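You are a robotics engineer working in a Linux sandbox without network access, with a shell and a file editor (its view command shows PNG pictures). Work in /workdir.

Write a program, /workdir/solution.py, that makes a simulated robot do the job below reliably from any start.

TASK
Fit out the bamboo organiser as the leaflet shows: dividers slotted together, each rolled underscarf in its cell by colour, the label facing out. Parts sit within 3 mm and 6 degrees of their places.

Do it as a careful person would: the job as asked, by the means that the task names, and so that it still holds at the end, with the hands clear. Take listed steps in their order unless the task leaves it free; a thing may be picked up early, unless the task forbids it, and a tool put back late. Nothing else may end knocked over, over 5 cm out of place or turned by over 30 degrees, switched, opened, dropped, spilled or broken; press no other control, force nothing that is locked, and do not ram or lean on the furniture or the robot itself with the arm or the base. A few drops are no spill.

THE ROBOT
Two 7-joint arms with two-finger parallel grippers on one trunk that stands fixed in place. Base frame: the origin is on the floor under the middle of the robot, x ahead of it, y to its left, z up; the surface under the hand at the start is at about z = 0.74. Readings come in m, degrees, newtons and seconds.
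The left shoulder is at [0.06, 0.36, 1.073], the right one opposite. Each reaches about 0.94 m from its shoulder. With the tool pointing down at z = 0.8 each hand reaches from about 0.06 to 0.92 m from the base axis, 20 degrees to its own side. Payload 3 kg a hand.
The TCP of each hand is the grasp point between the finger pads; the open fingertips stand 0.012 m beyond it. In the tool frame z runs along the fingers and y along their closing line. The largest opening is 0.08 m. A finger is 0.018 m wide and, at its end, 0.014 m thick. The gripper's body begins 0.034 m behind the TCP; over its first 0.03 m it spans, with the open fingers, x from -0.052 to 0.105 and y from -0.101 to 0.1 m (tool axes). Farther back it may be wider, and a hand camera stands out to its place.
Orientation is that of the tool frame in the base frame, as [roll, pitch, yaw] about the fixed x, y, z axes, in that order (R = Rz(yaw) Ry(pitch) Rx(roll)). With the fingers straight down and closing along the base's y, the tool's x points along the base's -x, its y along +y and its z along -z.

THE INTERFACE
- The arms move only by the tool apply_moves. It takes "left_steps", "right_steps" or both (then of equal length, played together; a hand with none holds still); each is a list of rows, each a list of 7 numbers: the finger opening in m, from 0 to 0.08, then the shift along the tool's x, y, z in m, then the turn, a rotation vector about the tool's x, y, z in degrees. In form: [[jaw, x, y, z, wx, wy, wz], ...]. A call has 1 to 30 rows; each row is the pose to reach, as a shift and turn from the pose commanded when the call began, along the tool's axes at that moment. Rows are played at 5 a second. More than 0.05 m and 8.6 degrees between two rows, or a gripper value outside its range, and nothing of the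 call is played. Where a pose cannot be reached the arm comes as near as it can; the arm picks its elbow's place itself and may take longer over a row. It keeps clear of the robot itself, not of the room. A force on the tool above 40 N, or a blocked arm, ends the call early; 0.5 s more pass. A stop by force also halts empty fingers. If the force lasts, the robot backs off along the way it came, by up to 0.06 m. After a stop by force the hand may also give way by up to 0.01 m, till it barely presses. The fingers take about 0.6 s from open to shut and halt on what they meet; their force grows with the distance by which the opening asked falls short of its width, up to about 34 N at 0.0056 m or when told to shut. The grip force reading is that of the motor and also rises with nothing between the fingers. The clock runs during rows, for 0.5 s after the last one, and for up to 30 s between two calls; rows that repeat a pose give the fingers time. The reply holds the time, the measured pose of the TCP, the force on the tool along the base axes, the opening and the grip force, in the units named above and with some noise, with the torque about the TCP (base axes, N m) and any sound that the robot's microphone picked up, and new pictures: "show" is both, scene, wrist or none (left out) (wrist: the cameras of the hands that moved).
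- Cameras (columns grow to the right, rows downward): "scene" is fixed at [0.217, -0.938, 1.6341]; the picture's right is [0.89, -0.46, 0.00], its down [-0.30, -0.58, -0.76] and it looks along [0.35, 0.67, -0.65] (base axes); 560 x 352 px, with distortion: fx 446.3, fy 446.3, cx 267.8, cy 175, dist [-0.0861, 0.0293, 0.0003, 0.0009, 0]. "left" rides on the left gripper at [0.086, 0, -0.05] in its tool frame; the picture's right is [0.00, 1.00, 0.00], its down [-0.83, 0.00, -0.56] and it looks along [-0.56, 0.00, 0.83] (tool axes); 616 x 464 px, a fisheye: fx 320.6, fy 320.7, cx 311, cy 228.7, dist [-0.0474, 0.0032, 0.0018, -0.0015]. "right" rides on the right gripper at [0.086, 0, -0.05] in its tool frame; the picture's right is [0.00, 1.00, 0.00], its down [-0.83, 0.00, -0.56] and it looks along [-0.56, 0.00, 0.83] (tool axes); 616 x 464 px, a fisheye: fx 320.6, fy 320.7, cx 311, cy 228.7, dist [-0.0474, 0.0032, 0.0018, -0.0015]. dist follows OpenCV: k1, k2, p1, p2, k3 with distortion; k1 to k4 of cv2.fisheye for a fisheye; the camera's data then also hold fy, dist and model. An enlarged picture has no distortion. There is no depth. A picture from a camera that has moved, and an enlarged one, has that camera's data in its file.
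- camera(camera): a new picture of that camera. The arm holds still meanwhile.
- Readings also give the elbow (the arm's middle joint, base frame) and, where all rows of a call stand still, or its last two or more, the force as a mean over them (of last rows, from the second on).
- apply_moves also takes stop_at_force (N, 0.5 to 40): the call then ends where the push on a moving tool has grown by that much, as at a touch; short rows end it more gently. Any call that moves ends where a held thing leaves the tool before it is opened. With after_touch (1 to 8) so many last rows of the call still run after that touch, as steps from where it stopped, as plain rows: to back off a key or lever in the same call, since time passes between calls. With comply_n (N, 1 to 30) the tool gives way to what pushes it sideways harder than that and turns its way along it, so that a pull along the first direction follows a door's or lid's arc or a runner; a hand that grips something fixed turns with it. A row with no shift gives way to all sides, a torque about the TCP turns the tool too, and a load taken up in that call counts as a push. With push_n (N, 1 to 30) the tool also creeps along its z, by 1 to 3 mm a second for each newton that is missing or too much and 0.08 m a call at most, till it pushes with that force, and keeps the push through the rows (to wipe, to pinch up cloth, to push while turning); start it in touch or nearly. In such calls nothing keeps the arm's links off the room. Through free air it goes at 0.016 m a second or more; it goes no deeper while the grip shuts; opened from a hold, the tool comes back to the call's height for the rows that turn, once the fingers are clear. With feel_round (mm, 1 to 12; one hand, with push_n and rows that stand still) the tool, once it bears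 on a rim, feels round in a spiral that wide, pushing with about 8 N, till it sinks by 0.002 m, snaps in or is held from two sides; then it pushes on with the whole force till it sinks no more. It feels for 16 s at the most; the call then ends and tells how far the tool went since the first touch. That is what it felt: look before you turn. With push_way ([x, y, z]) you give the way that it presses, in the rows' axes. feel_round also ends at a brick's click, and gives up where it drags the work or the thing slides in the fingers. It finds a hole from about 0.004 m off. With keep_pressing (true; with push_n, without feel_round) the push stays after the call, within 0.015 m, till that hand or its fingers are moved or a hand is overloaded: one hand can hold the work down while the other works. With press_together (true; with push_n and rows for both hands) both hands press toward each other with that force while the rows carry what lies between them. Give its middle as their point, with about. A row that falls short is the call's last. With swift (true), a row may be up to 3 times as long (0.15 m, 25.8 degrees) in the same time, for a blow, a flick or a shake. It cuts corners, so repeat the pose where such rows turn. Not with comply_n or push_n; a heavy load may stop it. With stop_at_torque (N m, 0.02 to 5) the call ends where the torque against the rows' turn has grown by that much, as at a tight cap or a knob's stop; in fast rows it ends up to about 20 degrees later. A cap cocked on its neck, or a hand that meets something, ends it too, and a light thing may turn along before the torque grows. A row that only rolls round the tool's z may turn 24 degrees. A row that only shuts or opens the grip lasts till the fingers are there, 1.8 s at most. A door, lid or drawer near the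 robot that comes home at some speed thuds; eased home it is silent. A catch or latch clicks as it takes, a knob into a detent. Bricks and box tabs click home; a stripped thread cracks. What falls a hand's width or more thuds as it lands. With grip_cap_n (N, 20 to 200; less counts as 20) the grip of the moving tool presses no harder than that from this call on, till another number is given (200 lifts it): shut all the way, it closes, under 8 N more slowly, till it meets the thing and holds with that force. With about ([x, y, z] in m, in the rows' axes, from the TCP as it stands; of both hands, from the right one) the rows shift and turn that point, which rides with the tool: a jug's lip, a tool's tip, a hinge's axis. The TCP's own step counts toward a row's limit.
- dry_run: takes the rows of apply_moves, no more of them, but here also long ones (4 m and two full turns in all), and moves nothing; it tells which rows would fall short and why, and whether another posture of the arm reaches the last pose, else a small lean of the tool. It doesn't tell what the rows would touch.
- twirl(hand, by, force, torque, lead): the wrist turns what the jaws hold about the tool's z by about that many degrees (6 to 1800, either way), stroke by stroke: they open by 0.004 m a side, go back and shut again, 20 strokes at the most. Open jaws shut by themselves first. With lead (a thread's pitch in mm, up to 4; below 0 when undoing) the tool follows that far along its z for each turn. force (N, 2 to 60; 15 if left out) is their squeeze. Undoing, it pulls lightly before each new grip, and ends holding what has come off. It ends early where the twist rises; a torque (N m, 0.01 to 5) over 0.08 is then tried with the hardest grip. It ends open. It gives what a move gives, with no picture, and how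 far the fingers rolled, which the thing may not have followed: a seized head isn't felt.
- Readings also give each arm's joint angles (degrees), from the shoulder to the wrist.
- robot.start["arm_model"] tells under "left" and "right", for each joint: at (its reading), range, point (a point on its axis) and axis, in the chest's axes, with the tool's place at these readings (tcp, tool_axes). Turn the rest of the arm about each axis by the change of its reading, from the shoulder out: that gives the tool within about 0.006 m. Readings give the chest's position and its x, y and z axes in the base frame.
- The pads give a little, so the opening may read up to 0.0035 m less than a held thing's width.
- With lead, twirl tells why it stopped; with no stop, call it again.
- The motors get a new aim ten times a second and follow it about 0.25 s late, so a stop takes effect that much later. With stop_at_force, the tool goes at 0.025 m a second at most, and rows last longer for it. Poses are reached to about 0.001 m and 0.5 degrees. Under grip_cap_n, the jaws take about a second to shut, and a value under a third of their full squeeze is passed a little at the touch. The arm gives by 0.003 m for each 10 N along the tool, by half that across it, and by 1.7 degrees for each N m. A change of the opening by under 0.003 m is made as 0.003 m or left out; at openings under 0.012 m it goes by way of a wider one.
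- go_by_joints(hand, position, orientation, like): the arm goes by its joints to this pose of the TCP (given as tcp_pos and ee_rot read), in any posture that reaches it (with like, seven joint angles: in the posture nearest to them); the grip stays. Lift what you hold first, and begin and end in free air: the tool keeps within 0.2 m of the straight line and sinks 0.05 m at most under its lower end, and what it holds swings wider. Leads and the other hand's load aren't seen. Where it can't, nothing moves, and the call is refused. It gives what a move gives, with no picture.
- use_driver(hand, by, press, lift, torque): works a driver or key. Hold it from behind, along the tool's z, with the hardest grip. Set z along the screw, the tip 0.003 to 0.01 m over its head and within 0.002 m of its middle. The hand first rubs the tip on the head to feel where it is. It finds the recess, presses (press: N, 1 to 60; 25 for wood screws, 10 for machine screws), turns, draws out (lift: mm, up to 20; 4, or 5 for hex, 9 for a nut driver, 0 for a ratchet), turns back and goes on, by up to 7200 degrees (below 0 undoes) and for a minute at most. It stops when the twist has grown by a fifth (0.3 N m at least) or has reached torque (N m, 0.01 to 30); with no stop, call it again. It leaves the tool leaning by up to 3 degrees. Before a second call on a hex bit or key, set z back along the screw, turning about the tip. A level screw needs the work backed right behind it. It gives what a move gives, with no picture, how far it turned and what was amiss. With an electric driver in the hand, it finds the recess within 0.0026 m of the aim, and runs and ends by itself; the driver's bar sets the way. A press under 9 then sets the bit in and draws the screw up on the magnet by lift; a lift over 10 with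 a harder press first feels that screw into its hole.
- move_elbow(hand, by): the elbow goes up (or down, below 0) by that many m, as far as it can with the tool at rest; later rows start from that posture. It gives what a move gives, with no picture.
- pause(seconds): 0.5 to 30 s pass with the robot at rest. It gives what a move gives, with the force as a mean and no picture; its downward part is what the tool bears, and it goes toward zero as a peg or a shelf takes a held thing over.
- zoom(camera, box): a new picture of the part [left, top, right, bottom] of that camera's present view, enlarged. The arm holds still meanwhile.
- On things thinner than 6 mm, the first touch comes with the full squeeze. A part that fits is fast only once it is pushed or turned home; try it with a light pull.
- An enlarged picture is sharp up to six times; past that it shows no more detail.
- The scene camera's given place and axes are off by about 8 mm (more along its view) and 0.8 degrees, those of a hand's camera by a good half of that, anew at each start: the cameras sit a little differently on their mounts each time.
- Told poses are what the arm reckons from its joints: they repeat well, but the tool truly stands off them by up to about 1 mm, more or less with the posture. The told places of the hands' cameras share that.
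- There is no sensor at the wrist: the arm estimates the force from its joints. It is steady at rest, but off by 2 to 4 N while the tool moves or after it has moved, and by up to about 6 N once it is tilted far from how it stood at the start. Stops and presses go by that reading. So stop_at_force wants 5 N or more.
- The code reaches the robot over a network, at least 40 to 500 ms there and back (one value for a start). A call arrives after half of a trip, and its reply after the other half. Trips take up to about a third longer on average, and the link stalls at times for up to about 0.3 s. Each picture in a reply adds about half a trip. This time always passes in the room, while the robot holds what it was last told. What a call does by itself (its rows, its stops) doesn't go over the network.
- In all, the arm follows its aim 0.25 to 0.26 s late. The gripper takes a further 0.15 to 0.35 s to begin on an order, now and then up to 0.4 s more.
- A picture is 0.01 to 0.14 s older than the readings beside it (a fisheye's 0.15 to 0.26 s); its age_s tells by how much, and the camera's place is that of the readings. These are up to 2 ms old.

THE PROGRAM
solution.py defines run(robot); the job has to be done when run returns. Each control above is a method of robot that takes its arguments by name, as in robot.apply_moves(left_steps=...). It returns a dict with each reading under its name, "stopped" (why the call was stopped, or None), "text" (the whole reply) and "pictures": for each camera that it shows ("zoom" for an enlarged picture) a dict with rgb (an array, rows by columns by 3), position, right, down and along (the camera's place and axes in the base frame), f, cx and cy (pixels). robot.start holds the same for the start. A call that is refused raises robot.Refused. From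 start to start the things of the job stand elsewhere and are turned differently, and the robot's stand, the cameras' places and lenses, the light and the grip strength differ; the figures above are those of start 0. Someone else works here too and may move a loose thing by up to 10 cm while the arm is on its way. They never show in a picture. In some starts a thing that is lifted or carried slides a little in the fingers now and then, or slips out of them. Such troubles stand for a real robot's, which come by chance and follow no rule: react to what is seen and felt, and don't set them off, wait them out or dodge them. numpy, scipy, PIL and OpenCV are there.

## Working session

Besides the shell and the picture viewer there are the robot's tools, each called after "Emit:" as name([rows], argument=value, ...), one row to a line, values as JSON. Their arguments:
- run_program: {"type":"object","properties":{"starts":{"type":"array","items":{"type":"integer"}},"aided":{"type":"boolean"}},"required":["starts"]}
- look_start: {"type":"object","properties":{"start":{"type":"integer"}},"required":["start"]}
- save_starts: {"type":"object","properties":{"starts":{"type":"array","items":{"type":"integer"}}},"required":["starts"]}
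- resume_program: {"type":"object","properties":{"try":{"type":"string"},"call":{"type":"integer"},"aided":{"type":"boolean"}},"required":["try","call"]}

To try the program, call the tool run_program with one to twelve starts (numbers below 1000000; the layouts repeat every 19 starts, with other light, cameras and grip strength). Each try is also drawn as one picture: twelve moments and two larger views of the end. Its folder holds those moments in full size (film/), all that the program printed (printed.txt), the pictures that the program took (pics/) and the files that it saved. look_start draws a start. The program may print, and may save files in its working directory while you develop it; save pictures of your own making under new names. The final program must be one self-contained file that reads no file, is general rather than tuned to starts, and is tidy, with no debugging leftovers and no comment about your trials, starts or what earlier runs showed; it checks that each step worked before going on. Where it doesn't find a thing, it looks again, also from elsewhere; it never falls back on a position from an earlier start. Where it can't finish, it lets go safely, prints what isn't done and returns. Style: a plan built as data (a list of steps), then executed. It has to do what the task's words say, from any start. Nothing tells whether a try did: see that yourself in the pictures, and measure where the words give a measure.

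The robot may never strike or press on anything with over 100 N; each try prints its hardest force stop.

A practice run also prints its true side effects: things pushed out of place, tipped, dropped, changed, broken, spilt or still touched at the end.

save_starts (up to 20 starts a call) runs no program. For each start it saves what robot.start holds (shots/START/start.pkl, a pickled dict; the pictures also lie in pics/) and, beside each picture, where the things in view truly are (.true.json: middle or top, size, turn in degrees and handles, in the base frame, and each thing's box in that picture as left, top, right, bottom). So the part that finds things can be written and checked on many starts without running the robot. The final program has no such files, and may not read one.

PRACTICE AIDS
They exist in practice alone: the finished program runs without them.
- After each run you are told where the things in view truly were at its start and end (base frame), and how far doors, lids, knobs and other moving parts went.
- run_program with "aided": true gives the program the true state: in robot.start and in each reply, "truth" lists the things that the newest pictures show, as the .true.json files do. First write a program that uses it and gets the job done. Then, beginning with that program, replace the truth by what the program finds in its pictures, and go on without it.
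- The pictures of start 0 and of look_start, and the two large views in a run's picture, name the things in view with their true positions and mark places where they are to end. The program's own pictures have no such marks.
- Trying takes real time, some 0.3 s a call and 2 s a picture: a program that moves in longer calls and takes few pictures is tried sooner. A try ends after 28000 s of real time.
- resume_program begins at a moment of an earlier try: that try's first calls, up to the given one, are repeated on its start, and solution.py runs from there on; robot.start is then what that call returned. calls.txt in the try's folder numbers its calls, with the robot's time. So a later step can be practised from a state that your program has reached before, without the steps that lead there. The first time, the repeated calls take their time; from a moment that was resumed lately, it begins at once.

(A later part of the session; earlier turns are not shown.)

```bash
cd /workdir; cat src/f_search.py src/g_table.py
```

```text
# ---------------------------------------------------------------- looking for a strayed part

class Sighting:
    """A view with its edges, and with how far each line of sight goes before it meets something known."""

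    def __init__(self, view, solids):
        self.view, self.eye = view, view.camera[:3, 3]
        grid = view.grid()
        depth = np.min([solid.entry(self.eye, view.rays(grid.reshape(-1, 2)), 1.5) for solid in solids], 0)
        self.depth = depth.reshape(grid.shape[:2]) * np.where(view.clear(grid), 1, -1)
        self.edges = smoothed(edge_field(view.log), 2.0)

    def read(self, points):
        """The pixels of the points, whether they are in sight, and the edges there."""
        pixels = self.view.project(points)
        columns, rows = np.rint(pixels).astype(int).clip(0, np.array(self.edges.shape[::-1]) - 1).T
        return pixels, norm(points - self.eye, axis=1) < self.depth[rows // 4, columns // 4], self.edges[rows, columns]


class Search:
    """Tries very many poses of a part against a few views of the place where it was last known."""

    TRIALS = 30000

    def __init__(self, part, views, solids):
        self.part, self.kind, self.views, self.solids = part, part.kind, views, solids
        self.sightings = [Sighting(view, solids) for view in views]
        self.random = np.random.default_rng(0)

    def unlikeness(self, points):
        """How far the colours seen at the points are from that of the part's marks."""
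        total, count = 0.18, 0.7
        for sighting in self.sightings:
            pixels, seen, _ = sighting.read(points)
            distances = colour_distance(sighting.view.sample(pixels) - sighting.view.arm.tint, self.part.colour)
            total, count = total + seen * np.minimum(distances, 0.5), count + seen
        return total / count

    def score(self, poses):
        """How well each pose lays the part's sketch on edges and its marks on their colour."""
        sketch, total, count = self.kind.sketch, 0, 0
        points, ways = transform(poses, sketch.points), sketch.ways @ np.swapaxes(poses[:, :3, :3], 1, 2)
        for sighting in self.sightings:
            shown = sketch.shown(transform(inv(poses), sighting.eye[None]))
            pixels, seen, edges = sighting.read(points[shown])
            way = unit(sighting.view.project(points[shown] + ways[shown]) - pixels) @ [1, -1j]
            owners = np.nonzero(shown)[0]
            total = total + np.bincount(owners, seen * (edges * way ** 2).real, len(poses))
            count = count + np.bincount(owners, 0.5 + 0.5 * seen, len(poses))
        marks = self.unlikeness(transform(poses, self.kind.marks).reshape(-1, 3)).reshape(len(poses), -1)
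        return total / count * np.exp(-marks.mean(1) / 0.2)

    def roll_trials(self, points):
        count = len(points)
        pitch = np.where(self.random.random(count) < 0.6, self.random.choice([0, 90], count), self.random.uniform(0, 90, count))
        return frame(*points.T, self.random.uniform(0, 360, count), pitch)

    def plate_trials(self, points):
        """Poses whose top edge runs through points at which the edges of all views agree on one direction."""
        planes = 0
        for sighting in self.sightings:
            pixels, seen, edges = sighting.read(points)
            onward = sighting.view.rays(pixels + np.c_[np.cos(np.angle(edges) / 2), np.sin(np.angle(edges) / 2)])
            normals = unit(np.cross(points - sighting.eye, onward))
            planes = planes + np.sqrt(seen * abs(edges))[:, None, None] * normals[:, :, None] * normals[:, None]
        values, vectors = np.linalg.eigh(planes)
        chosen = np.repeat(np.argsort(60 * values[:, 0] - values.sum(1))[:self.TRIALS // 10], 10)
        x, y, z = vectors[chosen, :, 0].T
        along, turn = self.random.uniform(-1, 1, (2, len(chosen)))
        edge = frame(*points[chosen].T, np.degrees(np.arctan2(y, x)), np.degrees(np.arcsin(z)), 120 * turn)
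        return edge @ frame(along * self.kind.solid.halves[0, 0], 0, -self.kind.solid.halves[0, 2])

    def find(self, middle):
        """The part's pose, at rest within 170 mm of the middle, or None."""
        round_part = self.kind is ROLL
        points = self.random.uniform([-170, -170, 20 * round_part], [170, 170, 125], (20 * self.TRIALS, 3)) + [*middle, TABLE]
        points = points[np.argsort(self.unlikeness(points))]
        poses = self.roll_trials(points[:self.TRIALS]) if round_part else self.plate_trials(points[:2 * self.TRIALS])
        poses = np.concatenate([poses, frame(z=-np.arange(120.0)) @ self.part.pose])
        spread = np.array([5, 5, 5, 0, 12, 12] if round_part else [14, 2.5, 2.5, 2, 2, 20])
        for size in (1, 1, 0.7, 0.5, 0.3, 0.2):
            scores = np.concatenate([self.score(batch) for batch in np.array_split(poses, 10)])
            order = np.argsort(-scores)[:1500]
            gaps = self.kind.solid.gaps(poses[order], self.solids)
            order = order[abs(gaps - 2) < 4 + 8 * size]
            cells = np.rint(np.c_[poses[order, :3, 3] / (4 + 8 * size), poses[order, :3, 2]])
            order = order[np.sort(np.unique(cells, axis=0, return_index=True)[1])[:60]]
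            if not len(order):
                return None
            best = poses[order]
            changes = size * spread * self.random.standard_normal((60 * len(best), 6))
            poses = np.concatenate([best, np.repeat(best, 60, 0) @ frame(*changes.T)])
        found = []
        for pose, score in zip(best[:12], scores[order]):
            for size in (0.4, 0.16):
                pose, result = locate(self.views, self.kind.outline, pose, size * spread, self.solids[1:], about=pose)
            if result.support > 0.5 and score > 0.1 and -2.5 < self.kind.solid.gaps(pose[None], self.solids)[0] < 8:
                found.append((result.support * score, pose))
        return max(found, key=lambda pair: pair[0])[1] if found else None


# ---------------------------------------------------------------- what is where

BOX_CREEP = (1.5, 1.5, 0.3, 0.6, 0, 0)


class Table:
    """What is known of the things on the table, and how it is read from pictures."""

    def __init__(self, arms):
        self.arms = arms
        self.fixtures = [Solid.blocks((150, 1400, -1200, 900, 600, TABLE - 3))]
        self.box, self.rack = Thing("box", BOX), Thing("rack", RACK)
        self.plates = [Thing(name, kind, CARD_COLOUR if kind is LABEL else STRIP_COLOUR, self.rack)
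                       for name, (kind, _) in RACK_SLOTS.items()]
        self.rolls = [Thing(f"{name} roll", ROLL, colour) for name, colour in COLOURS.items()]
        self.parts = {part.name: part for part in self.plates + self.rolls}

    def holder(self, part):
        return next((arm for arm in self.arms if arm.held and arm.held.part is part), None)

    def things(self, *without, sure=True):
        """The things that are in no hand and are known to stand where they were last seen, or else are not."""
        return [thing for thing in (self.box, self.rack, *self.parts.values())
                if thing.sure == sure and thing not in without and not self.holder(thing)]

    def solids(self, *without):
        return [thing.solid for thing in self.things(*without)] + [
            arm.held.part.kind.solid.at(arm.pose @ arm.held.pose)
            for arm in self.arms if arm.held and arm.held.part not in without]

    def settle(self, thing, pose):
        """Note a thing's pose; what stands in it goes along."""
        for part in self.parts.values():
            if part.home is thing:
                part.pose = pose @ inv(thing.pose) @ part.pose
        thing.pose, thing.sure = pose, True

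    def find_box(self, views, facing=0.0):
        """The box by its rim, which leaves a half turn open."""
        level = Level(views, TABLE + RIM, (250, 1000, -300, 500))
        for score, x, y, yaw in level.find(BOX.outline, facing + np.arange(-90, 90, 2.0)):
            if score > 0.27:
                return self.settle(self.box, frame(x, y, TABLE, yaw))
        raise Setback("the box is not to be seen")

    def calibrate(self, arm, views, trust):
        """Find how the hand's camera sits on its mount, and the box with it, from views of the rim."""
        box = self.box.pose
        rows, sides = [np.diag(1 / np.r_[trust, trust, 0.01, 8, 8, 8])], [np.zeros(6)]
        for view in views:
            pose, result = locate([view], BOX.outline, box, (10, 10, 10, 1.5, 0, 0))
            if result.support > 0.6:
                weight = 1 / (0.5 + norm(result.error[:3])) ** 2
                rows.append(weight * np.c_[np.eye(3), -view.told[:3, :3]])
                sides.append(weight * (pose - box)[:3, 3])
        shifts = np.linalg.lstsq(np.vstack(rows), np.concatenate(sides), rcond=None)[0]
        box, arm.mount = frame(*shifts[:3]) @ box, arm.mount + np.r_[shifts[3:], 0, 0, 0]
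        for spread, search in ((1.0, True), (3.0, False), (3.0, False)):
            mount = arm.mount
            result = fit(views, BOX.outline,
                         lambda shift, view: inv(view.told @ frame(*mount + shift[:6])) @ box @ frame(*shift[6:]),
                         spread * np.array([2, 2, 2, 0.4, 0.4, 0.4, 1.5, 1.5, 0, 0.7]), search=search)
            box, arm.mount = box @ frame(*result.shift[6:]), mount + result.shift[:6]
        if result.support < 0.65:
            raise Setback(f"the {arm.side} camera's views of the box do not agree")
        self.settle(self.box, box)

    def find_holder(self, views):
        """Turn the box's frame so that the wall with the brass posts of the label holder lies toward -y."""
        xs = np.arange(-44, 45)
        patch = np.array([[(x, -93, z) for z in range(16, 33, 2)] for x in xs], float)
        evidence = {}
        for yaw in (0, 180):
            side = self.box.pose @ frame(yaw=yaw)
            points = transform(side, patch)
            facing = [(-unit(transform(inv(side), view.camera[:3, 3]) - patch[44, 4])[1], view) for view in views
                      if view.sees(points.reshape(-1, 3), self.solids(self.box)).all()]
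            square, view = max(facing, key=lambda pair: pair[0], default=(0, None))
            if square > 0.28:
                warmth = view.sample(view.project(points)).mean(1) @ [1, 0, -1]
                evidence[yaw] = warmth[abs(abs(xs) - 30) < 4].mean() - warmth[abs(abs(xs) - 30) > 8].mean() - 0.17
        if not evidence or len(evidence) == 2 and evidence[0] * evidence[180] > 0:
            raise Setback("the label holder is not to be seen")
        if evidence.get(180, 0) > evidence.get(0, 0):
            self.box.pose = self.box.pose @ frame(yaw=180)

    def find_fixtures(self, views):
        """The standing leaflet, and the walls at the table's far and left edges."""
        level = Level(views, TABLE, (350, 1250, -500, 800))
        feet = (frame(x, y, TABLE, yaw) for _, x, y, yaw in level.find(line(420), np.arange(-16.0, 17), 20, 40) if 700 < x < 1100)
        fits = (locate(views, SHEET.outline, foot, (4, 25, 0, 1, 0, 0)) for foot in feet)
        sheet = next((pose for pose, result in fits if result.support > 0.33), None)
        if sheet is None:
            raise Setback("the leaflet is not to be seen")
        far = [x for _, x, _, _ in level.find(line(140), [0], 300) if x > sheet[0, 3] + 170]
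        left = [y for _, _, y, _ in level.find(line(500), np.arange(86.0, 95), 20, 60) if y > 400]
        if not (far and left):
            raise Setback("the table's edges are not to be seen")
        self.fixtures[1:] = [SHEET.solid.at(sheet), Solid.blocks((far[0] - 10, 1500, -1200, 900, 600, 2000)),
                             Solid.blocks((0, 1500, left[0] - 6, 1200, 600, 2000))]
        for arm in self.arms:
            arm.elbow_limit = left[0] - 135

    def find_rack(self, views):
        """The rack by the plates that still stand in it."""
        plates = [plate for plate in self.plates if plate.home is self.rack]
        tops, whole = ([edge for plate in chosen for edge in moved_edges(plate.kind.outline.edges, RACK_SLOTS[plate.name][1])]
                       for chosen in ([plate for plate in plates if plate.kind is not LABEL] or plates, plates))
        tops, whole = Outline(tops, 3.0), Outline(whole + RACK.outline.edges, 3.0)
        level = Level(views, TABLE + tops.points[:, 2].max(), (300, 1000, 0, 680))
        trials = [locate(views, whole, frame(x, y, TABLE, yaw), (3, 3, 0, 1, 0, 0))
                  for _, x, y, yaw in level.find(tops, np.arange(-180, 180, 2.0), 4, 15)]
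        pose, result = max(trials, key=lambda trial: trial[1].support, default=(None, None))
        if not result or result.support < 0.45:
            raise Setback("the rack is not to be seen")
        self.rack.pose, self.rack.sure = pose, True
        for plate in plates:
            plate.pose, plate.sure = pose @ RACK_SLOTS[plate.name][1], True

    def roll_colour(self, views, pose, solids=()):
        colours = [colour_at(view, transform(pose, ROLL_END), solids) for view in views]
        colours = [colour for colour in colours if colour is not None]
        return np.median(colours, 0) if colours else None

    def upright_rolls(self, views):
        """The poses and colours of the things that look most like standing rolls."""
        found, taken = [], self.fixtures[1:] + self.solids()
        for _, x, y, _ in Level(views, TABLE + 64, (270, 1000, -470, 250)).find(ROLL_RIM, [0], 30, 18):
            pose = frame(x, y, TABLE + 34)
            if len(found) < len(self.rolls) and ROLL.solid.gaps(pose[None], taken)[0] > -10:
                pose, result = locate(views, ROLL.outline, pose, (2, 2, 0, 0, 0, 0), taken)
                colour = self.roll_colour(views, pose)
                if result.support > 0.42 and colour is not None:
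                    found.append((pose, colour))
                    taken.append(ROLL.solid.at(pose))
        return found

    def find_rolls(self, views):
        """All nine rolls, named by their colours, and with them each camera's tint."""
        for roll in self.rolls:
            roll.sure = False
        found = self.upright_rolls([view for view in views if view.arm.side == "right"])
        if len(found) < len(self.rolls):
            raise Setback(f"only {len(found)} of the rolls are to be seen")
        poses, colours = map(np.array, zip(*found))
        palette = np.array(list(COLOURS.values()))
        distances = colour_distance(palette[:, None], colours - colours.mean(0))
        for roll, match in zip(self.rolls, linear_sum_assignment(distances ** 2)[1]):
            roll.pose, roll.sure = poses[match], True
        if max(distances[linear_sum_assignment(distances ** 2)]) > 0.25:
            raise Setback("the rolls' colours are not those of the leaflet")
        for arm in self.arms:
            own = [view for view in views if view.arm is arm]
            seen = [(self.roll_colour(own, roll.pose, self.solids(roll)), roll) for roll in self.rolls]
            arm.tint = arm.tint + np.median([colour - roll.colour for colour, roll in seen if colour is not None], 0)

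    def review_rolls(self, view):
        """Notice the rolls that no longer stand on the table where they did."""
        for roll in self.things():
            if (roll.kind is ROLL and not roll.home and roll.pose[2, 2] > 0.99
                    and unit(view.camera[:3, 3] - roll.pose[:3, 3])[2] > 0.55):
                colour = self.roll_colour([view], roll.pose, self.solids(roll))
                if colour is not None and colour_distance(colour, roll.colour) > 0.15:
                    self.confirm(roll, [view], (2, 2, 0, 0, 0, 0), 0.4)

    def confirm(self, thing, views, spread, least=0.5, about=None):
        """Fit a thing near where it is believed to be. True if it is there."""
        pose, result = locate(views, thing.kind.outline, thing.pose, spread, self.solids(thing), about=about)
        thing.sure = result.support > least
        if thing.sure:
            self.settle(thing, pose)
        return thing.sure

    def sits(self, part, views):
        """Whether the part is seen to sit in its place."""
        goal = self.box.pose @ LEAFLET[part.name]
        pose, result = locate(views, part.kind.outline, goal, part.kind.play, self.solids(part), about=goal)
        error = numbers(inv(goal) @ pose)
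        note("check", part.name, round(result.support, 2), result.count, error.round(1))
        part.sure = result.support > 0.35 and norm(error[:2]) < 2.2 and abs(error[2]) < 4.5 and abs(error[3:]).max() < 5
        part.pose, part.home = (pose, self.box) if part.sure else (part.pose, None)
        return part.sure

    def find_again(self, thing, views, middle):
        """Look for a thing in views of the table round the middle. True if it is found."""
        with suppress(Setback):
            if thing is self.box:
                self.find_box(views, numbers(thing.pose)[3])
            elif thing.home is self.rack:
                self.find_rack(views)
        if thing is self.box:
            return self.confirm(thing, views, (3, 3, 0.3, 1.5, 0, 0))
        if thing.home is self.rack and self.confirm(thing, views, (1.5, 0.5, 0.3, 0.5, 0, 0)):
            return True
        thing.home = None
        if norm((thing.pose - self.box.pose @ LEAFLET[thing.name])[:2, 3]) < 30:
            if self.confirm(self.box, views, BOX_CREEP) and self.sits(thing, views):
                return True
        pose = Search(thing, views, self.fixtures[:2] + self.solids(thing)).find(middle)
        if pose is None:
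            return False
        if thing.kind in (ROLL, LABEL):
            pose = max(pose @ frames(0, 0, 0, (0, 180), 0, (0, 180)), key=lambda alike: (alike * thing.pose)[:3, :3].sum())
        self.settle(thing, pose)
        if pose[2, 2] > 0.997 and abs(thing.kind.underside(pose) - TABLE) < 4:
            standing = frame(*pose[:2, 3], TABLE - thing.kind.underside(frame()), numbers(pose)[3])
            if thing.kind.solid.gaps(standing[None], self.solids(thing))[0] > -3:
                thing.pose = standing
                self.confirm(thing, views, (1, 1, 0, 0.5, 0, 0), 0.4)
        note("found", thing.name, numbers(thing.pose).round(1), thing.sure)
        return thing.sure
```

```bash
cd /workdir; cat src/h_move.py
```

```text
# ---------------------------------------------------------------- finding the way

CARRY_HEIGHT = 832.0
BACK_OFF = 50.0
APPROACH, RELEASE = 16.0, 10.0
ELBOW_ROOM = 150.0
DETOUR = 10.0


def raised(pose, by):
    return frame(z=by) @ pose


@dataclass
class Way:
    """An arm and grip for a part, and the hand's pose at the end of a leg. That ends at the "goal", at a
    free "spot", or in the air, from where another way goes on."""
    cost: float
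    hand: np.ndarray = None
    part: Thing = None
    arm: Arm = None
    grip: Grip = None
    then: "str | Way" = None


def cheapest(ways):
    return min(ways, key=lambda way: way.cost, default=Way(np.inf))


class Planner:
    """Chooses stances, viewpoints and routes that keep clear of everything on the table."""

    def __init__(self, table):
        self.table, self.ceiling = table, []

    def gaps(self, arm, poses):
        """The least gap of the hand and its load at each pose."""
        obstacles = self.table.fixtures + self.ceiling + self.table.solids(arm.held and arm.held.part)
        obstacles += [hand_solid(other.width).at(other.pose) for other in self.table.arms if other is not arm]
        gaps = hand_solid(arm.held.width if arm.held else max(arm.jaw, arm.width)).gaps(poses, obstacles)
        return np.minimum(gaps, arm.held.part.kind.solid.gaps(poses @ arm.held.pose, obstacles)) if arm.held else gaps

    def route(self, arm, goal):
        """The stops of a clear way to the goal, or None."""
        ways = sorted(product((0, 900, 960, 1030), (0, 60, 130, 220)), key=lambda way: max(way[0], 860) + way[1])
        for margin, back, (height, pull) in product((15, 6), (0, 100), ways):
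            stops = [frame(-pull, 0, max(0, height - pose[2, 3])) @ pose for pose in (arm.pose, goal @ frame(z=back))] + [goal]
            path = np.array([arm.pose, *arm.path(stops, 15, 6)])
            gaps = self.gaps(arm, path)
            steps = np.r_[0, np.cumsum(norm(np.diff(path[:, :3, 3], axis=0), axis=1))] / 8
            needed = np.minimum(margin, np.minimum(gaps[0] + steps, gaps[-1] + steps[-1] - steps)) - 1.5
            if (gaps >= needed).all() and arm.posture(path[1:])[1].min() > 3:
                return [stop for before, stop in zip([arm.pose] + stops, stops) if not np.allclose(before, stop)]
        return None

    def travel(self, arm, goal):
        stops = self.route(arm, goal)
        if stops is None:
            raise Setback(f"there is no clear way for the {arm.side} hand")
        if stops:
            arm.sweep(*stops)

    def look_at(self, arm, target, bearing, lean, distance):
        """A view of the target from as near to the given direction and distance as the arm can come."""
        changes = np.array(list(product(range(-90, 91, 15), range(-24, 17, 8), (0, 30, 70))), float)
        changes = changes[np.argsort(abs(changes) @ [1 / 15, 1 / 8, 1 / 40])]
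        bearings, leans, distances = (changes + [bearing, lean, distance]).T
        poses = frame(yaw=bearings, pitch=leans - 22)
        poses[:, :3, 3] = target + frame(yaw=bearings, pitch=leans)[:, :3, 2] * distances[:, None]
        poses = poses @ frame(*-CAMERA_IN_HAND)
        for pose in poses[(self.gaps(arm, poses) > 15) & (arm.posture(poses)[1] > 10) & (leans > -3)][:12]:
            stops = self.route(arm, pose)
            if stops:
                arm.sweep(*stops)
                return [arm.look()]
        return []

    def stance(self, arm, part, grip, poses, opened, others=()):
        """The cost of the easiest hand pose that holds the part by the grip at one of the poses, and that pose."""
        poses = (poses[:, None] @ part.kind.turns).reshape(-1, 4, 4)
        hands = poses @ grip.pose
        level = hands[:, 2, 2] > 0.5
        if not level.any():
            return np.inf, None
        poses, hands = poses[level], hands[level]
        lift = max(0, CARRY_HEIGHT - part.kind.underside(poses[0]))
        stages = np.concatenate([hands, hands @ frame(z=BACK_OFF / 2), hands @ frame(z=BACK_OFF), raised(hands, lift)])
        obstacles = [*self.table.fixtures, *self.table.solids(part), *others]
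        gaps = hand_solid(min(WIDEST, grip.width + opened)).gaps(stages, obstacles).reshape(4, -1).min(0)
        across = -hands[:, 1, 3] * np.sign(arm.rest[1, 3])
        room, fits = np.full(len(hands), -1.0), (gaps > 1) & (across < 280) & (hands[:, 1, 3] > -500)
        if fits.any():
            room[fits] = arm.posture(stages[np.tile(fits, 4)])[1].reshape(4, -1).min(0)
        twist = abs(arm.numbers(hands)[:, 3] - arm.bearing(hands[:, :3, 3]))
        costs = 25 / np.maximum(gaps - 0.5, 0.5) + 35 / np.maximum(room - 3.5, 0.5) + twist / 200
        costs += np.interp(across, (130, 245, 280), (0, 6, 30))
        costs[room <= 4] = np.inf
        return costs.min() + grip.cost, hands[costs.argmin()]

    def holds(self, part, pose, opened):
        """The ways in which the arms can hold the part at the pose."""
        ways = [Way(*self.stance(arm, part, grip, pose[None], opened), part, arm, grip)
                for arm, grip in product(self.table.arms, part.kind.grips)]
        return [way for way in ways if way.cost < np.inf]

    def starts(self, part):
        holder = self.table.holder(part)
        return [Way(0.0, holder.pose, part, holder, holder.held.grip)] if holder else self.holds(part, part.pose, APPROACH)

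    def to_poses(self, starts, poses, then, further_cost=0.0):
        stances = [self.stance(start.arm, start.part, start.grip, poses, RELEASE) for start in starts if len(poses)]
        return cheapest(replace(start, cost=start.cost + cost + further_cost, hand=hand, then=then)
                        for start, (cost, hand) in zip(starts, stances))

    def to_other_hand(self, start, end):
        """The hands meet in the air, each leaning to its own side."""
        lean = -45 * np.sign(start.arm.rest[1, 3])
        hands = (frames((520, 620), 0, 1000, 0, 0, lean)[:, None] @ frames(0, 0, 0, (0, 90, 180, 270), 0, 0)).reshape(-1, 4, 4)
        ways = []
        for hand, room in zip(hands, start.arm.posture(hands)[1]):
            if room > 8:
                giver = hand_solid(start.grip.width + APPROACH).at(hand)
                cost, _ = self.stance(end.arm, end.part, end.grip, (hand @ inv(start.grip.pose))[None], APPROACH, [giver])
                ways.append(replace(start, cost=start.cost + 35 / room + cost + end.cost, hand=hand, then=end))
        return cheapest(ways)

    def to_goal(self, starts, goal):
        """The best next leg for a part: straight to the goal, over to the other hand, or to a free spot."""
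        part, held = starts[0].part, starts[0].arm.held
        upright = [start for start in starts if start.grip.upright]
        best = self.to_poses(upright, goal[None], "goal", 10 * DETOUR if held and held.doubtful else 0)
        if best.cost < 2 * DETOUR or part.kind is LABEL:
            return best
        ends = [end for end in self.holds(part, goal, RELEASE) if end.grip.upright]
        best = cheapest([best, *(self.to_other_hand(start, end) for start, end in product(starts, ends)
                                 if not start.grip.upright and start.arm is not end.arm)])
        for turned, detour in ((frame(), DETOUR), (frame(roll=90), 4 * DETOUR)):
            further_cost = detour + cheapest(ends).cost
            if best.cost > cheapest(starts).cost + further_cost:
                best = cheapest([best, self.to_poses(starts, self.free_spots(part, turned), "spot", further_cost)])
        return best

    def way(self, part, goal):
        """The next leg toward the goal. Where no hand has room at the part, one beside it is set aside."""
        def distance(other):
            return norm((other.pose - part.pose)[:2, 3])

        others = [other for other in self.table.parts.values()
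                  if other is not part and other.home is not self.table.box and other.kind is not LABEL]
        aside = [other for other in others if self.table.holder(other)]
        if not aside and (starts := self.starts(part)):
            ways = [self.to_goal(starts, goal)]
        else:
            aside = aside or [other for other in sorted(others, key=distance) if distance(other) < ELBOW_ROOM]
            ways = (self.to_poses(self.starts(other), self.free_spots(other, frame(), part), "spot") for other in aside)
        way = next((way for way in ways if way.cost < np.inf), None)
        if way is None:
            raise Setback(f"neither hand can bring the {part.name} to its place")
        return way

    def free_spots(self, part, turned, away_from=None):
        """The handiest poses for the part on the free table between the arms."""
        poses = frames(range(400, 681, 40), range(-200, 241, 40), TABLE - part.kind.underside(turned), 0, 0, 0) @ turned
        if away_from:
            poses = poses[norm((poses - away_from.pose)[:, :2, 3], axis=1) > ELBOW_ROOM + 10]
        gaps = part.kind.solid.gaps(poses, self.table.fixtures[1:] + self.table.solids(part), 100)
        order = np.argsort(norm(poses[:, :2, 3] - [500, 0], axis=1) / 6 - gaps)
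        return poses[order[gaps[order] > 20][:6]]

    @contextmanager
    def keeping_above(self, height):
        """Meanwhile, routes keep over this height, whatever may stand on the table."""
        self.ceiling = [Solid.blocks((150, 1400, -1200, 900, TABLE, height))]
        try:
            yield
        finally:
            self.ceiling = []
```

```bash
cd /workdir; cat src/i_job.py; cat dev/wrap.py dev/drop.py dev/x_plates.py dev/x_rolls.py
```

```text
# ---------------------------------------------------------------- the job

SLIDE = 13.0
LABEL_DROP = 14.0


class Job:
    def __init__(self, robot):
        link = Link(robot)
        self.left, self.right = self.arms = Arm(link, "left"), Arm(link, "right")
        self.table = Table(self.arms)
        self.planner = Planner(self.table)
        self.fresh_views = [View(robot.start["pictures"][arm.side], arm) for arm in self.arms]
        self.surveys = 0

    def use(self, arm):
        """Send the other arm out of the way."""
        for other in self.arms:
            if other is not arm and norm(other.pose - other.rest) > 10:
                self.planner.travel(other, other.rest)
        return arm

    def survey(self):
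        """Find all things and how the cameras sit. Each new survey looks from other places."""
        table, again = self.table, self.surveys
        views, self.fresh_views, self.surveys = self.fresh_views, [], again + 1
        for thing in table.things():
            thing.sure = False
        with self.planner.keeping_above(CARRY_HEIGHT):
            for arm, spots in ((self.right, [(400, -260), (680, -260), (660, -40), (400, -40)]), (self.left, [(540, 110), (560, 330)])):
                self.use(arm)
                for x, y in spots:
                    arm.sweep(frame(x - 25 * again, y - 20 * again, 1025 + 15 * again))
                    views.append(arm.look())
            table.find_box(views_by(self.left, views))
            table.find_fixtures(views)
            middle, yaw = transform(table.box.pose, [0, 0, RIM]), numbers(table.box.pose)[3] + 20 * again
            for arm, trust, wishes in ((self.left, 20, [(yaw + 90, 36, 220), (yaw - 90, 36, 220), (yaw, 6, 200), (yaw + 180, 14, 190)]),
                                       (self.right, 1, [(-30, 20, 200), (30, 36, 230), (120, 10, 200)])):
                for wish in sorted(wishes, key=lambda wish: arm.numbers(frame(*middle, wish[0]))[3]):
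                    views += self.planner.look_at(self.use(arm), middle, *wish)
                table.calibrate(arm, views_by(arm, views), trust)
        table.find_fixtures(views)
        table.find_rolls(views)
        table.find_rack(views_by(self.left, views))
        table.find_holder(views)

    def look_round(self, middle):
        """Views of a spot on the table from four sides, by the nearer hand."""
        arm, target = self.right if middle[1] < 80 else self.left, np.r_[middle, TABLE + 20]
        with self.planner.keeping_above(CARRY_HEIGHT + 35):
            views = [view for turn, lean in ((0, 8), (80, 28), (-80, 28), (0, 34))
                     for view in self.planner.look_at(self.use(arm), target, arm.bearing(target) + turn, lean, 240)]
        for view in views:
            self.table.review_rolls(view)
        return views

    def search(self, thing):
        """Look for a thing where it was last known, then round about."""
        middles = thing.pose[:2, 3] + np.vstack([[0, 0], ring(200, 0, 6)[:6, :2]])
        for middle in middles.clip((380, -380), (820, 400)):
            views = self.look_round(middle)
            if len(views) > 2 and self.table.find_again(thing, views, middle):
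                return
        raise Setback(f"the {thing.name} is nowhere to be seen")

    def take(self, part, arm, grip):
        """Take the part up from where it stands, or out of the other hand."""
        giver = self.table.holder(part)
        others = [hand_solid(giver.width + APPROACH).at(giver.pose)] if giver else []
        arm.jaw = opened = min(WIDEST, grip.width + APPROACH)
        for _ in range(3):
            cost, hand = self.planner.stance(arm, part, grip, part.pose[None], APPROACH, others)
            if cost == np.inf:
                raise Setback(f"there is no room to take the {part.name}")
            self.planner.travel(arm, hand @ frame(z=BACK_OFF))
            view, before = arm.look(), part.pose
            self.table.review_rolls(view)
            spread, about = ((3, 2, 0.5, 3, 1, 2), before) if giver else ((2.5, 2.5, 0.3, 1, 0, 0), None)
            if not (part.sure and self.table.confirm(part, [view], spread, 0.4, about)):
                raise Setback(f"the {part.name} is not where it was")
            if norm((part.pose - before)[:3, 3]) < 3:
                break
        hand = part.pose @ inv(before) @ hand if part.kind is not ROLL else frame(*(part.pose - before)[:3, 3]) @ hand
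        if not self.close_on(arm, hand, grip):
            arm.stay(opened)
            arm.move(hand @ frame(z=BACK_OFF), stride=10)
            part.sure = bool(giver)
            raise Setback(f"the fingers did not get hold of the {part.name}")
        in_hand = inv(arm.pose) @ hand @ inv(grip.pose)
        in_hand[1, 3] = 0
        arm.held, part.home = Hold(part, in_hand, grip.width), None
        if giver:
            self.let_go(giver)
        else:
            arm.move(raised(arm.pose, CARRY_HEIGHT - part.kind.underside(part.pose)), stride=12)

    def close_on(self, arm, hand, grip):
        """Bring the open fingers to the hand's pose and shut them. True if they meet the grip's width."""
        if arm.move(hand @ frame(z=BACK_OFF * 0.7), hand @ frame(z=grip.deeper / 2), stride=5, guard=8):
            return False
        if grip.deeper:
            arm.move(hand @ frame(z=-grip.deeper), stride=1, guard=7)
        arm.stay(0)
        return abs(arm.width - grip.width) < min(3.5, grip.width / 2)

    def sight(self, arm):
        """Take a picture and see in it whether the box and the rolls still stand where they did."""
        view = arm.look()
        self.table.review_rolls(view)
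        if not self.table.confirm(self.table.box, [view], BOX_CREEP):
            raise Setback("the box is not where it was")
        return view

    def hand_over(self, giver, hand, onward):
        held = giver.held
        self.planner.travel(giver, hand)
        held.part.pose, held.part.sure = giver.pose @ held.pose, True
        self.take(held.part, onward.arm, onward.grip)

    def set_down(self, arm, hand):
        """Lower what the hand holds onto the table."""
        part, pose = arm.held.part, hand @ arm.held.pose
        self.planner.travel(arm, raised(hand, CARRY_HEIGHT - TABLE))
        self.table.review_rolls(arm.look())
        if arm.move(raised(hand, 25), stride=5, guard=8):
            raise Setback(f"something is in the way of the {part.name}")
        arm.move(raised(hand, -5), stride=2, guard=7)
        self.let_go(arm)
        self.table.settle(part, pose)

    def refit_hold(self, arm, view):
        """How a plate sits in the fingers; a slide or turn in them counts only where it is distinct."""
        held = arm.held
        start = pose = view.hand @ held.pose
        for spread in ((0.3, 1, 3, 0.7, 5, 0.5), (0.3, 0.5, 2, 0.4, 2, 0.3)):
            pose, result = locate([view], held.part.kind.outline, pose, spread, about=view.hand)
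        change = numbers(inv(view.hand) @ pose @ inv(held.pose))
        if abs(change[4]) < 2 and abs(change[2]) < 3:
            pose, result = locate([view], held.part.kind.outline, start, (0, 1, 0, 0.5, 0, 0), about=view.hand)
        return inv(view.hand) @ pose if result.support > 0.45 else held.pose

    def put(self, arm, hand):
        """Carry the held part over the box and lower it into its place, which it has at that pose of the hand."""
        held, box = arm.held, self.table.box
        kind, place = held.part.kind, inv(box.pose) @ hand @ held.pose
        seat, side = kind.underside(place), np.sign(held.pose[0, 0])
        corner = frame(*kind.solid.halves[0, :3] * [side, 0, -1])

        def aim(height, along=0.0, across=0.0, tilt=0.0):
            """The hand's pose with the part's far lower corner at that height over the table."""
            offset = frame(side * along, across) @ corner @ frame(pitch=-side * tilt) @ inv(corner)
            return box.pose @ raised(place, height - seat) @ offset @ inv(held.pose)

        lower = self.lower_roll if kind is ROLL else self.lower_label if kind is LABEL else self.lower_divider
        self.planner.travel(arm, aim(CARRY_HEIGHT - TABLE))
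        for attempt in range(5):
            if lower(arm, aim, seat, attempt):
                return self.let_go(arm)
            arm.move(raised(arm.pose, aim(CARRY_HEIGHT - TABLE)[2, 3] - arm.pose[2, 3]), stride=6)
        held.doubtful = True
        raise Setback(f"the {held.part.name} does not go in")

    def lower_roll(self, arm, aim, seat, attempt):
        """True if the roll went down to its seat; it may hang lower in the fingers than it did."""
        self.sight(arm)
        along = (0, 3, -3, 6, -6)[attempt]
        arm.move(aim(CARRY_HEIGHT - TABLE - 4, along))
        arm.move(aim(RIM - 12, along), aim(seat - 3), stride=3, guard=8)
        return arm.pose[2, 3] - aim(seat)[2, 3] < SLIDE

    def lower_divider(self, arm, aim, seat, attempt):
        """Dip the far end between its ribs, draw it against the wall, and let the near end follow."""
        arm.held.pose = self.refit_hold(arm, self.sight(arm))
        across, more = ((0, 0), (0, 0), (0.8, 1), (-0.8, 1), (0, 2.5))[attempt]
        tilt = np.degrees(5.3 / arm.held.part.kind.solid.halves[0, 0])
        arm.move(aim(RIM + 12, -2.5 - more, across, tilt), stride=8)
        if arm.move(aim(RIM - 7, -2.5 - more, across, tilt), stride=2, guard=8):
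            return False
        arm.move(aim(RIM - 7, 1.3 + more, across, tilt), stride=1, guard=10)
        if not arm.move(aim(RIM - 8, 1.3 + more, across), aim(RIM - 11, 0.5 + more), stride=1, turn=0.7, guard=9):
            arm.move(aim(seat - 3, 0.5 + more), stride=3, guard=8)
        return arm.pose[2, 3] - aim(seat)[2, 3] < SLIDE

    def lower_label(self, arm, aim, seat, attempt):
        """Rest the label on the wall, which levels it and tells its height. Then dip the corner under the
        fingers into the holder, draw it against the post there, and let the other corner follow."""
        held, view = arm.held, self.sight(arm)
        if attempt:
            held.pose = self.refit_hold(arm, view)
        arm.move(aim(RIM + 22, 0, 5.5), stride=8)
        if not arm.move(aim(RIM - 12, 0, 5.5), stride=2, guard=9):
            return False
        held.pose = inv(arm.pose) @ raised(arm.pose @ held.pose, aim(RIM)[2, 3] - arm.pose[2, 3])
        self.sight(arm)
        arm.move(aim(RIM + 4, 0, 5.5), aim(RIM + 4, -3, -2, 7), stride=4, turn=3)
        if arm.move(aim(HOLDER + 5, -3, -2, 7), aim(HOLDER + 5, -3, 1.2, 7), aim(HOLDER - 4, -3, 1.2, 7), stride=1.5, guard=8):
            return False
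        arm.move(aim(HOLDER - 4, 2, 1.2, 7), stride=1, guard=10)
        if arm.move(aim(HOLDER - 5, 2, 1.2), aim(seat, 0.8, 0.4), stride=1, turn=1, guard=10):
            return False
        return angle_between(self.refit_hold(arm, arm.look())[:3, 0], held.pose[:3, 0]) < 6.5

    def let_go(self, arm):
        held, arm.held = arm.held, None
        held.part.pose = arm.pose @ held.pose
        arm.stay(max(held.width + 9, 12.2))
        arm.move(arm.pose @ frame(z=BACK_OFF), stride=10)

    def check(self, part, arm):
        """Look whether the part sits in its place; a plate is also looked at from its side."""
        table, views = self.table, [arm.look()]
        if part.kind is not ROLL:
            goal = table.box.pose @ LEAFLET[part.name]
            facing = numbers(goal)[3] + 90
            if part.kind is not LABEL:
                facing = min(facing, facing + 180, key=lambda yaw: abs(wrap(yaw - arm.bearing(goal[:3, 3]))))
            views += self.planner.look_at(arm, goal[:3, 3], facing, 30, 170)
        part.sure = False
        if not (table.confirm(table.box, views, BOX_CREEP) and table.sits(part, views)):
            raise Setback(f"the {part.name} is not seen to sit in its place")

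    def fit_in(self, name):
        """Bring a part into its place, leg by leg, from wherever it is."""
        table, part = self.table, self.table.parts[name]
        for _ in range(16):
            for stray in table.things(sure=False):
                self.search(stray)
            if part.home is table.box:
                return
            way = self.planner.way(part, raised(table.box.pose @ LEAFLET[name], LABEL_DROP * (part.kind is LABEL)))
            arm = self.use(way.arm)
            if not arm.held:
                self.take(way.part, arm, way.grip)
            elif way.then == "goal":
                self.put(arm, way.hand)
                self.check(part, arm)
            elif way.then == "spot":
                self.set_down(arm, way.hand)
            else:
                self.hand_over(arm, way.hand, way.then)
        raise Setback(f"the {name} comes no nearer to its place")

    def inspect(self):
        """Look the whole box over, and fit again what does not sit in its place."""
        table = self.table
        views = self.look_round(table.box.pose[:2, 3])
        if table.confirm(table.box, views, BOX_CREEP):
            for part in table.things(table.box, table.rack):
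                table.sits(part, views)
        for name in LEAFLET:
            self.fit_in(name)

    def clear_hands(self):
        self.use(None)

    def withdraw(self):
        """Lift the hands straight up from among the things."""
        for arm in self.arms:
            arm.check_hold()
            if arm.pose[2, 3] < 895:
                arm.move(raised(arm.pose, 900 - arm.pose[2, 3]), stride=8)

    def give_up(self):
        """Set down what a hand still holds, on a free spot if it can be reached, and clear the hands."""
        for arm in self.arms:
            with suppress(Setback):
                self.withdraw()
                if arm.held:
                    part, turned = arm.held.part, arm.pose @ arm.held.pose
                    turned[:3, 3] = 0
                    cost, hand = self.planner.stance(arm, part, arm.held.grip, self.planner.free_spots(part, turned), RELEASE)
                    if cost < np.inf:
                        self.set_down(self.use(arm), hand)
            with suppress(Setback):
                if arm.held:
                    arm.move(raised(arm.pose, TABLE - arm.held.part.kind.underside(arm.pose @ arm.held.pose)), stride=4, guard=8)
                    self.let_go(arm)
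        with suppress(Setback):
            self.clear_hands()


@dataclass
class Step:
    name: str
    action: callable
    arguments: tuple = ()
    attempts: int = 3


PLAN = [Step("survey the table", Job.survey),
        *(Step(f"fit the {name}", Job.fit_in, (name,), 6) for name in LEAFLET),
        Step("inspect the organiser", Job.inspect),
        Step("clear the hands", Job.clear_hands)]


def carry_out(job, step):
    """True if the step worked in one of its attempts."""
    for attempt in range(step.attempts):
        try:
            if attempt:
                job.withdraw()
            step.action(job, *step.arguments)
            return True
        except Setback as setback:
            print(f"{step.name}: {setback}")
    return False


def run(robot):
    job = Job(robot)
    for index, step in enumerate(PLAN):
        if not carry_out(job, step):
            job.give_up()
            print("Not done:", "; ".join(step.name for step in PLAN[index:]))
            return
    print("All parts are seen to sit in their places.")


# ======== development wrapper
import pickle, time, traceback, base64, builtins
JOB=[None]; RESUME=None
def snap(job):
    if job is None or not hasattr(job,'table'): return None
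    T=job.table
    return dict(arms={a.side:(a.mount,a.tint,a.elbow_limit,a.jaw,a.held and (a.held.part.name,a.held.pose.copy(),a.held.width)) for a in job.arms},
        things={t.name:(t.pose,t.sure,t.home and t.home.name) for t in [T.box,T.rack,*T.parts.values()]},
        fix=[(f.centres,f.halves,f.directions) for f in T.fixtures], step=STEP[0])
def restore(job,s):
    T=job.table; by={t.name:t for t in [T.box,T.rack,*T.parts.values()]}
    for n,(p,su,h) in s['things'].items(): by[n].pose,by[n].sure,by[n].home=p,su,by.get(h)
    T.fixtures=[Solid(*f) for f in s['fix']]
    for a in job.arms:
        a.mount,a.tint,a.elbow_limit,a.jaw,h=s['arms'][a.side]
        a.held=h and Hold(by[h[0]],h[1],h[2])
STEP=[None]; NOTES=[]; ROBOT=[None]
def note(*a): NOTES.append('#%d '%(len(ROBOT[0].log)-1)+' '.join(map(str,a)))
class Log:
    def __init__(s, robot):
        s.robot=robot; s.start=robot.start; s.Refused=robot.Refused; s.log=[('start',{},robot.start,None)]
    def __getattr__(s, name):
        def f(**kw):
            st=snap(JOB[0])
            try: r=getattr(s.robot,name)(**kw)
            except s.Refused as e: s.log.append((name,kw,{'refused':str(e)},st)); raise
            s.log.append((name,kw,r,st)); return r
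        return f
_init=Job.__init__
def _new_init(self,robot):
    if RESUME and not robot.start.get('pictures',{}).get('left') or RESUME and not robot.start['pictures'].get('right') or RESUME and 'arm_model' not in robot.start:
        robot.start={**RESUME['start'],**robot.start,'pictures':RESUME['start']['pictures']}
    _init(self,robot); JOB[0]=self
    if RESUME: restore(self,RESUME['state']); self.views=[]
Job.__init__=_new_init
def _traced(step):
    act=step.action
    def f(*a,**k):
        STEP[0]=step.name; return act(*a,**k)
    step.action=f
for _s in PLAN: _traced(_s)
_run=run
def run(robot):
    robot=ROBOT[0]=Log(robot); global print
    print=lambda *a,**k: builtins.print('#%d'%(len(robot.log)-1),*a,**k)
    if RESUME: del PLAN[:[s.name for s in PLAN].index(RESUME['state']['step'])]
    t0=time.time()
    try: _run(robot)
    finally:
        print('cpu',round(time.process_time()),'real',round(time.time()-t0))
        open('notes.txt','w').write('\n'.join(NOTES)+'\n')
        pickle.dump(robot.log,open('log.pkl','wb'))

# ======== practice harness: let parts go on purpose while they are carried
import random as _random
DROP=dict(plan=None,armed=None,rng=None)
_play=Arm.play
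def _dropping_play(self,path,guard=None):
    D=DROP
    if self.held and D['armed'] is not None and not guard:
        if D['armed']<len(path):
            n=int(D['armed']); D['armed']=None; R=D['rng']
            if n: _play(self,path[:n])
            if R.random()<TILTED:
                h=self.pose; lift=12 if self.held.part.kind is ROLL else 25
                self.move(raised(h,lift)@frame(roll=R.choice([-1,1])*R.uniform(*((15,35) if self.held.part.kind is ROLL else (4,14))),pitch=R.uniform(-10,10)))
            note('DROP',self.held.part.name)
            self.link.call('apply_moves',**{self.side+'_steps':[[(self.held.width+14)/1000,0,0,0,0,0,0]]*5})
            self.lose_hold()
        D['armed']-=len(path)
    return _play(self,path,guard)
Arm.play=_dropping_play
_take=Job.take
def _arming_take(self,part,*a,**k):
    D=DROP
    if D['rng'] is None:
        D['rng']=R=_random.Random(int(abs(self.table.box.pose[0,3])*1000)); D['plan']=drop_plan(R)
    D['armed']=None
    if part.name in D['plan']: D['plan'].remove(part.name); D['armed']=D['rng'].uniform(5,20)
    return _take(self,part,*a,**k)
Job.take=_arming_take
TILTED=0.6
del PLAN[5:-1]
def drop_plan(R): return R.sample(list(LEAFLET)[:4],2)
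TILTED=0.8
def drop_plan(R): return R.sample(list(LEAFLET)[4:13],4)
```

```bash
cd /workdir; for s in 81 82 83; do echo == $s; cat runs/017_start$s/printed.txt | head -30; grep -v check runs/017_start$s/notes.txt; ls runs/017_start$s; done; cat dev/shots.py dev/trace.py dev/off.py
```

```text
== 81
#39 fit the second long divider: the second long divider is no longer between the fingers
#63 fit the second long divider: the fingers did not get hold of the second long divider
#94 fit the second long divider: the first long divider is no longer between the fingers
#103 fit the second long divider: neither hand can bring the second long divider to its place
#103 fit the second long divider: neither hand can bring the second long divider to its place
#103 fit the second long divider: neither hand can bring the second long divider to its place
#104 Not done: fit the second long divider; fit the first long divider; fit the second short divider; fit the first short divider; clear the hands
#104 cpu 56 real 203
#38 DROP second long divider
#56 found second long divider [ 720.3  251.1  791.6  -14.7   -2.6 -102.3] True
#72 found second long divider [ 730.4  244.   783.2  -11.6   -7.4 -126.2] True
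#93 DROP first long divider
#103 found first long divider [721.3 359.  759.7 -16.   -0.   84.3] True
calls.txt
film
film.png
log.pkl
notes.txt
pics
printed.txt
solution.py
== 82
#39 fit the second long divider: the second long divider is no longer between the fingers
#67 fit the second long divider: the first long divider is no longer between the fingers
#76 fit the second long divider: neither hand can bring the second long divider to its place
#76 fit the second long divider: neither hand can bring the second long divider to its place
#76 fit the second long divider: neither hand can bring the second long divider to its place
#76 fit the second long divider: neither hand can bring the second long divider to its place
#77 Not done: fit the second long divider; fit the first long divider; fit the second short divider; fit the first short divider; clear the hands
#77 cpu 35 real 135
#38 DROP second long divider
#48 found second long divider [686.5 277.8 777.   -3.   10.6   2.2] True
#66 DROP first long divider
#76 found first long divider [ 6.445e+02  3.761e+02  7.558e+02 -6.000e-01  7.700e+00 -8.550e+01] True
calls.txt
film
film.png
log.pkl
notes.txt
pics
printed.txt
solution.py
== 83
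#39 fit the second long divider: the second long divider is no longer between the fingers
#70 fit the second long divider: neither hand can bring the second long divider to its place
#71 fit the second long divider: neither hand can bring the second long divider to its place
#71 fit the second long divider: neither hand can bring the second long divider to its place
#71 fit the second long divider: neither hand can bring the second long divider to its place
#71 fit the second long divider: neither hand can bring the second long divider to its place
#72 Not done: fit the second long divider; fit the first long divider; fit the second short divider; fit the first short divider; clear the hands
#72 cpu 24 real 125
#38 DROP second long divider
#48 found second long divider [518.7 434.2 775.8  -7.   -0.8  38.4] True
calls.txt
film
film.png
log.pkl
notes.txt
pics
printed.txt
solution.py
from off import *
f='/workdir/runs/'+sys.argv[1]; ims=[]
for i in pics(f):
    if int(sys.argv[2])<=i<=int(sys.argv[3]):
        job,v=at(f,i); ims.append(draw(v,[],1,150/np.percentile(v.rgb,95)))
        if len(ims)==1:
            for t in v.truth:
                if len(sys.argv)>4 and sys.argv[4] in t['name']: print(t['name'],t['centre'],t['yaw'],t['tilt'])
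mont(ims,min(len(ims),2 if len(ims)==4 else 3))
# part pose (believed) in the box frame after each call, with truth at pictures
from off import *
def word(n): return 'rolled' if 'roll' in n else 'long' if 'long' in n else 'short divider' if 'short' in n else 'label'
f='/workdir/runs/'+sys.argv[1]; L=pickle.load(open(f+'/log.pkl','rb'))
for i in range(int(sys.argv[2]),min(int(sys.argv[3])+1,len(L))):
    n,kw,r,st=L[i]
    if 'left_tcp_pos' not in r: print(i,n,str(r)[:100]); continue
    job,v=at(f,i); T=job.table
    a=job.left if 'left_steps' in kw or kw.get('hand')=='left' else job.right
    s='%d %s %2d%s'%(i,a.side[0],len(kw.get(a.side+'_steps',[])),'G' if 'stop_at_force' in kw else ' ')
    if a.held:
        N=numbers(inv(T.box.pose)@a.pose@a.held.pose); s+=' part %s inhand %s'%(N.round(1),numbers(a.held.pose)[[0,1,2,4]].round(1))
    else: s+=' hand %s'%numbers(a.pose).round(0)
    s+=' F%s w%.1f'%(np.array(r[a.side+'_force']),a.width)
    if r['stopped']: s+=' STOP '+r['stopped'][11:17]+r['stopped'][28:45]
    if v and a.held and v.truth:
        P=a.pose@a.held.pose; c=[t for t in v.truth if word(a.held.part.name) in t['name']]; b=[t for t in v.truth if 'bamboo' in t['name']]
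        if c:
            t=min(c,key=lambda t:norm(np.array(t['centre'])*1000-P[:3,3]))
            s+='\n      true inhand %s tilt %s'%(transform(inv(a.pose),np.array(t['centre'])*1000).round(1),t['tilt'])
        if b: s+=' true box %s'%numbers(inv(T.box.pose)@tpose(b[0]))[:4].round(1)
    print(s)
import sys,pickle,numpy as np,glob,time,types,os
sys.path.insert(0,'/workdir')
src=''.join(open(f).read() for f in sorted(glob.glob('/workdir/src/[a-z]_*.py')))
open('/tmp/sol_dev.py','w').write(src+'\ndef note(*a): pass\n')
sys.path.insert(0,'/tmp')
from sol_dev import *
from PIL import Image,ImageDraw
np.set_printoptions(precision=2,suppress=True,linewidth=200)
class Rb:
    class Refused(Exception): pass
def load(folder):
    L=pickle.load(open(folder+'/log.pkl','rb'))
    rb=Rb(); rb.start=L[0][2]; link=Link(rb); A={s:Arm(link,s) for s in('left','right')}
    V={'left':[],'right':[]}; truth={}
    for i,e in enumerate(L):
        r=e[2]
        if 'left_tcp_pos' in r: link.readings=r
        for t in r.get('truth',[]): truth[(t['name'],tuple(t['centre']))]=t
        for s in A:
            if s in r.get('pictures',{}):
                v=View(r['pictures'][s],A[s]); v.rgb=r['pictures'][s]['rgb']; v.pic=r['pictures'][s]; v.i=i; v.truth=r.get('truth'); V[s].append(v)
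    return link,A,V,list(truth.values())
def tpose(t):
    T=frame(*np.array(t['centre'])*1000,t['yaw'])
    return T@frame(0,3.0,-25) if 'bamboo' in t['name'] else T
def draw(v,items,scale=1,gain=1.0):
    im=Image.fromarray((v.rgb*float(gain)).clip(0,255).astype(np.uint8)).resize((int(616*scale),int(464*scale)),Image.LANCZOS); d=ImageDraw.Draw(im)
    for k,(o,T) in enumerate(items):
        c=o.shown((inv(T)@v.camera)[:3,3]); P=transform(T,o.points[c]); P=P[v.sees(P)]
        for u in (v.project(P)+.5)*scale: d.point(tuple(u),fill=[(0,255,0),(255,0,255),(0,255,255)][k%3])
    return im
def mont(ims,cols=3,out='/tmp/m.png'):
    w=max(i.width for i in ims);h=max(i.height for i in ims)
    M=Image.new('RGB',(w*cols,h*((len(ims)+cols-1)//cols)))
    for k,i in enumerate(ims): M.paste(i,((k%cols)*w,(k//cols)*h))
    M.save(out)
def surveys():
    d={}
    for f in sorted(glob.glob('/workdir/runs/0[01][0-9]_start*')):
        n=int(f.split('start')[1])
        if 38<=n<=56 and int(f.split('/')[-1][:3])<=12: d[n]=f
    return d
def calibrated(only=None):
    cal=pickle.load(open('/workdir/dev/cal.pkl','rb'))
    for n,f in sorted(surveys().items()):
        if only and n not in only: continue
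        link,A,V,truth=load(f)
        for s in A: A[s].mount=cal[n][s][0]
        yield n,A,V,truth,cal[n]['left'][1]
def at(folder,i,_c={}):
    """Job state and view of log entry i."""
    if folder not in _c: _c.clear(); _c[folder]=pickle.load(open(folder+'/log.pkl','rb'))
    L=_c[folder]; rb=Rb(); rb.start=L[0][2]
    st=L[i][3]
    job=Job.__new__(Job); link=Link(rb); job.left,job.right=job.arms=Arm(link,'left'),Arm(link,'right'); T=job.table=Table(job.arms); job.planner=Planner(T); job.views=[]
    by={t.name:t for t in [T.box,T.rack,*T.parts.values()]}
    for n,(p,su,h) in st['things'].items(): by[n].pose,by[n].sure,by[n].home=p,su,by.get(h)
    T.fixtures=[Solid(*f) for f in st['fix']]
    for a in job.arms:
        a.mount,a.tint,a.elbow_limit,a.jaw,h=st['arms'][a.side]; a.held=h and Hold(by[h[0]],h[1],h[2])
    r=L[i][2]; link.readings=r; v=None
    for a in job.arms:
        if a.side in r.get('pictures',{}):
            v=View(r['pictures'][a.side],a); v.rgb=r['pictures'][a.side]['rgb']; v.truth=r.get('truth'); v.i=i
    return job,v
def pics(folder):
    L=pickle.load(open(folder+'/log.pkl','rb'))
    return [i for i,e in enumerate(L) if i and e[2].get('pictures')]
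```

```bash
cd /workdir/dev; python shots.py 017_start82 40 48 long; cp /tmp/m.png /tmp/m82.png; python shots.py 017_start83 40 48 long; cp /tmp/m.png /tmp/m83.png; python shots.py 017_start81 48 72 long; cp /tmp/m.png /tmp/m81.png
```

```text
long divider [0.698, 0.411, 0.765] 8.0 0
long divider [0.686, 0.278, 0.776] -3.0 11
long divider [0.503, 0.502, 0.765] -8.0 0
long divider [0.518, 0.434, 0.774] -7.0 40
long divider [0.725, 0.385, 0.765] -12.0 0
long divider [0.72, 0.259, 0.774] -15.0 40
```

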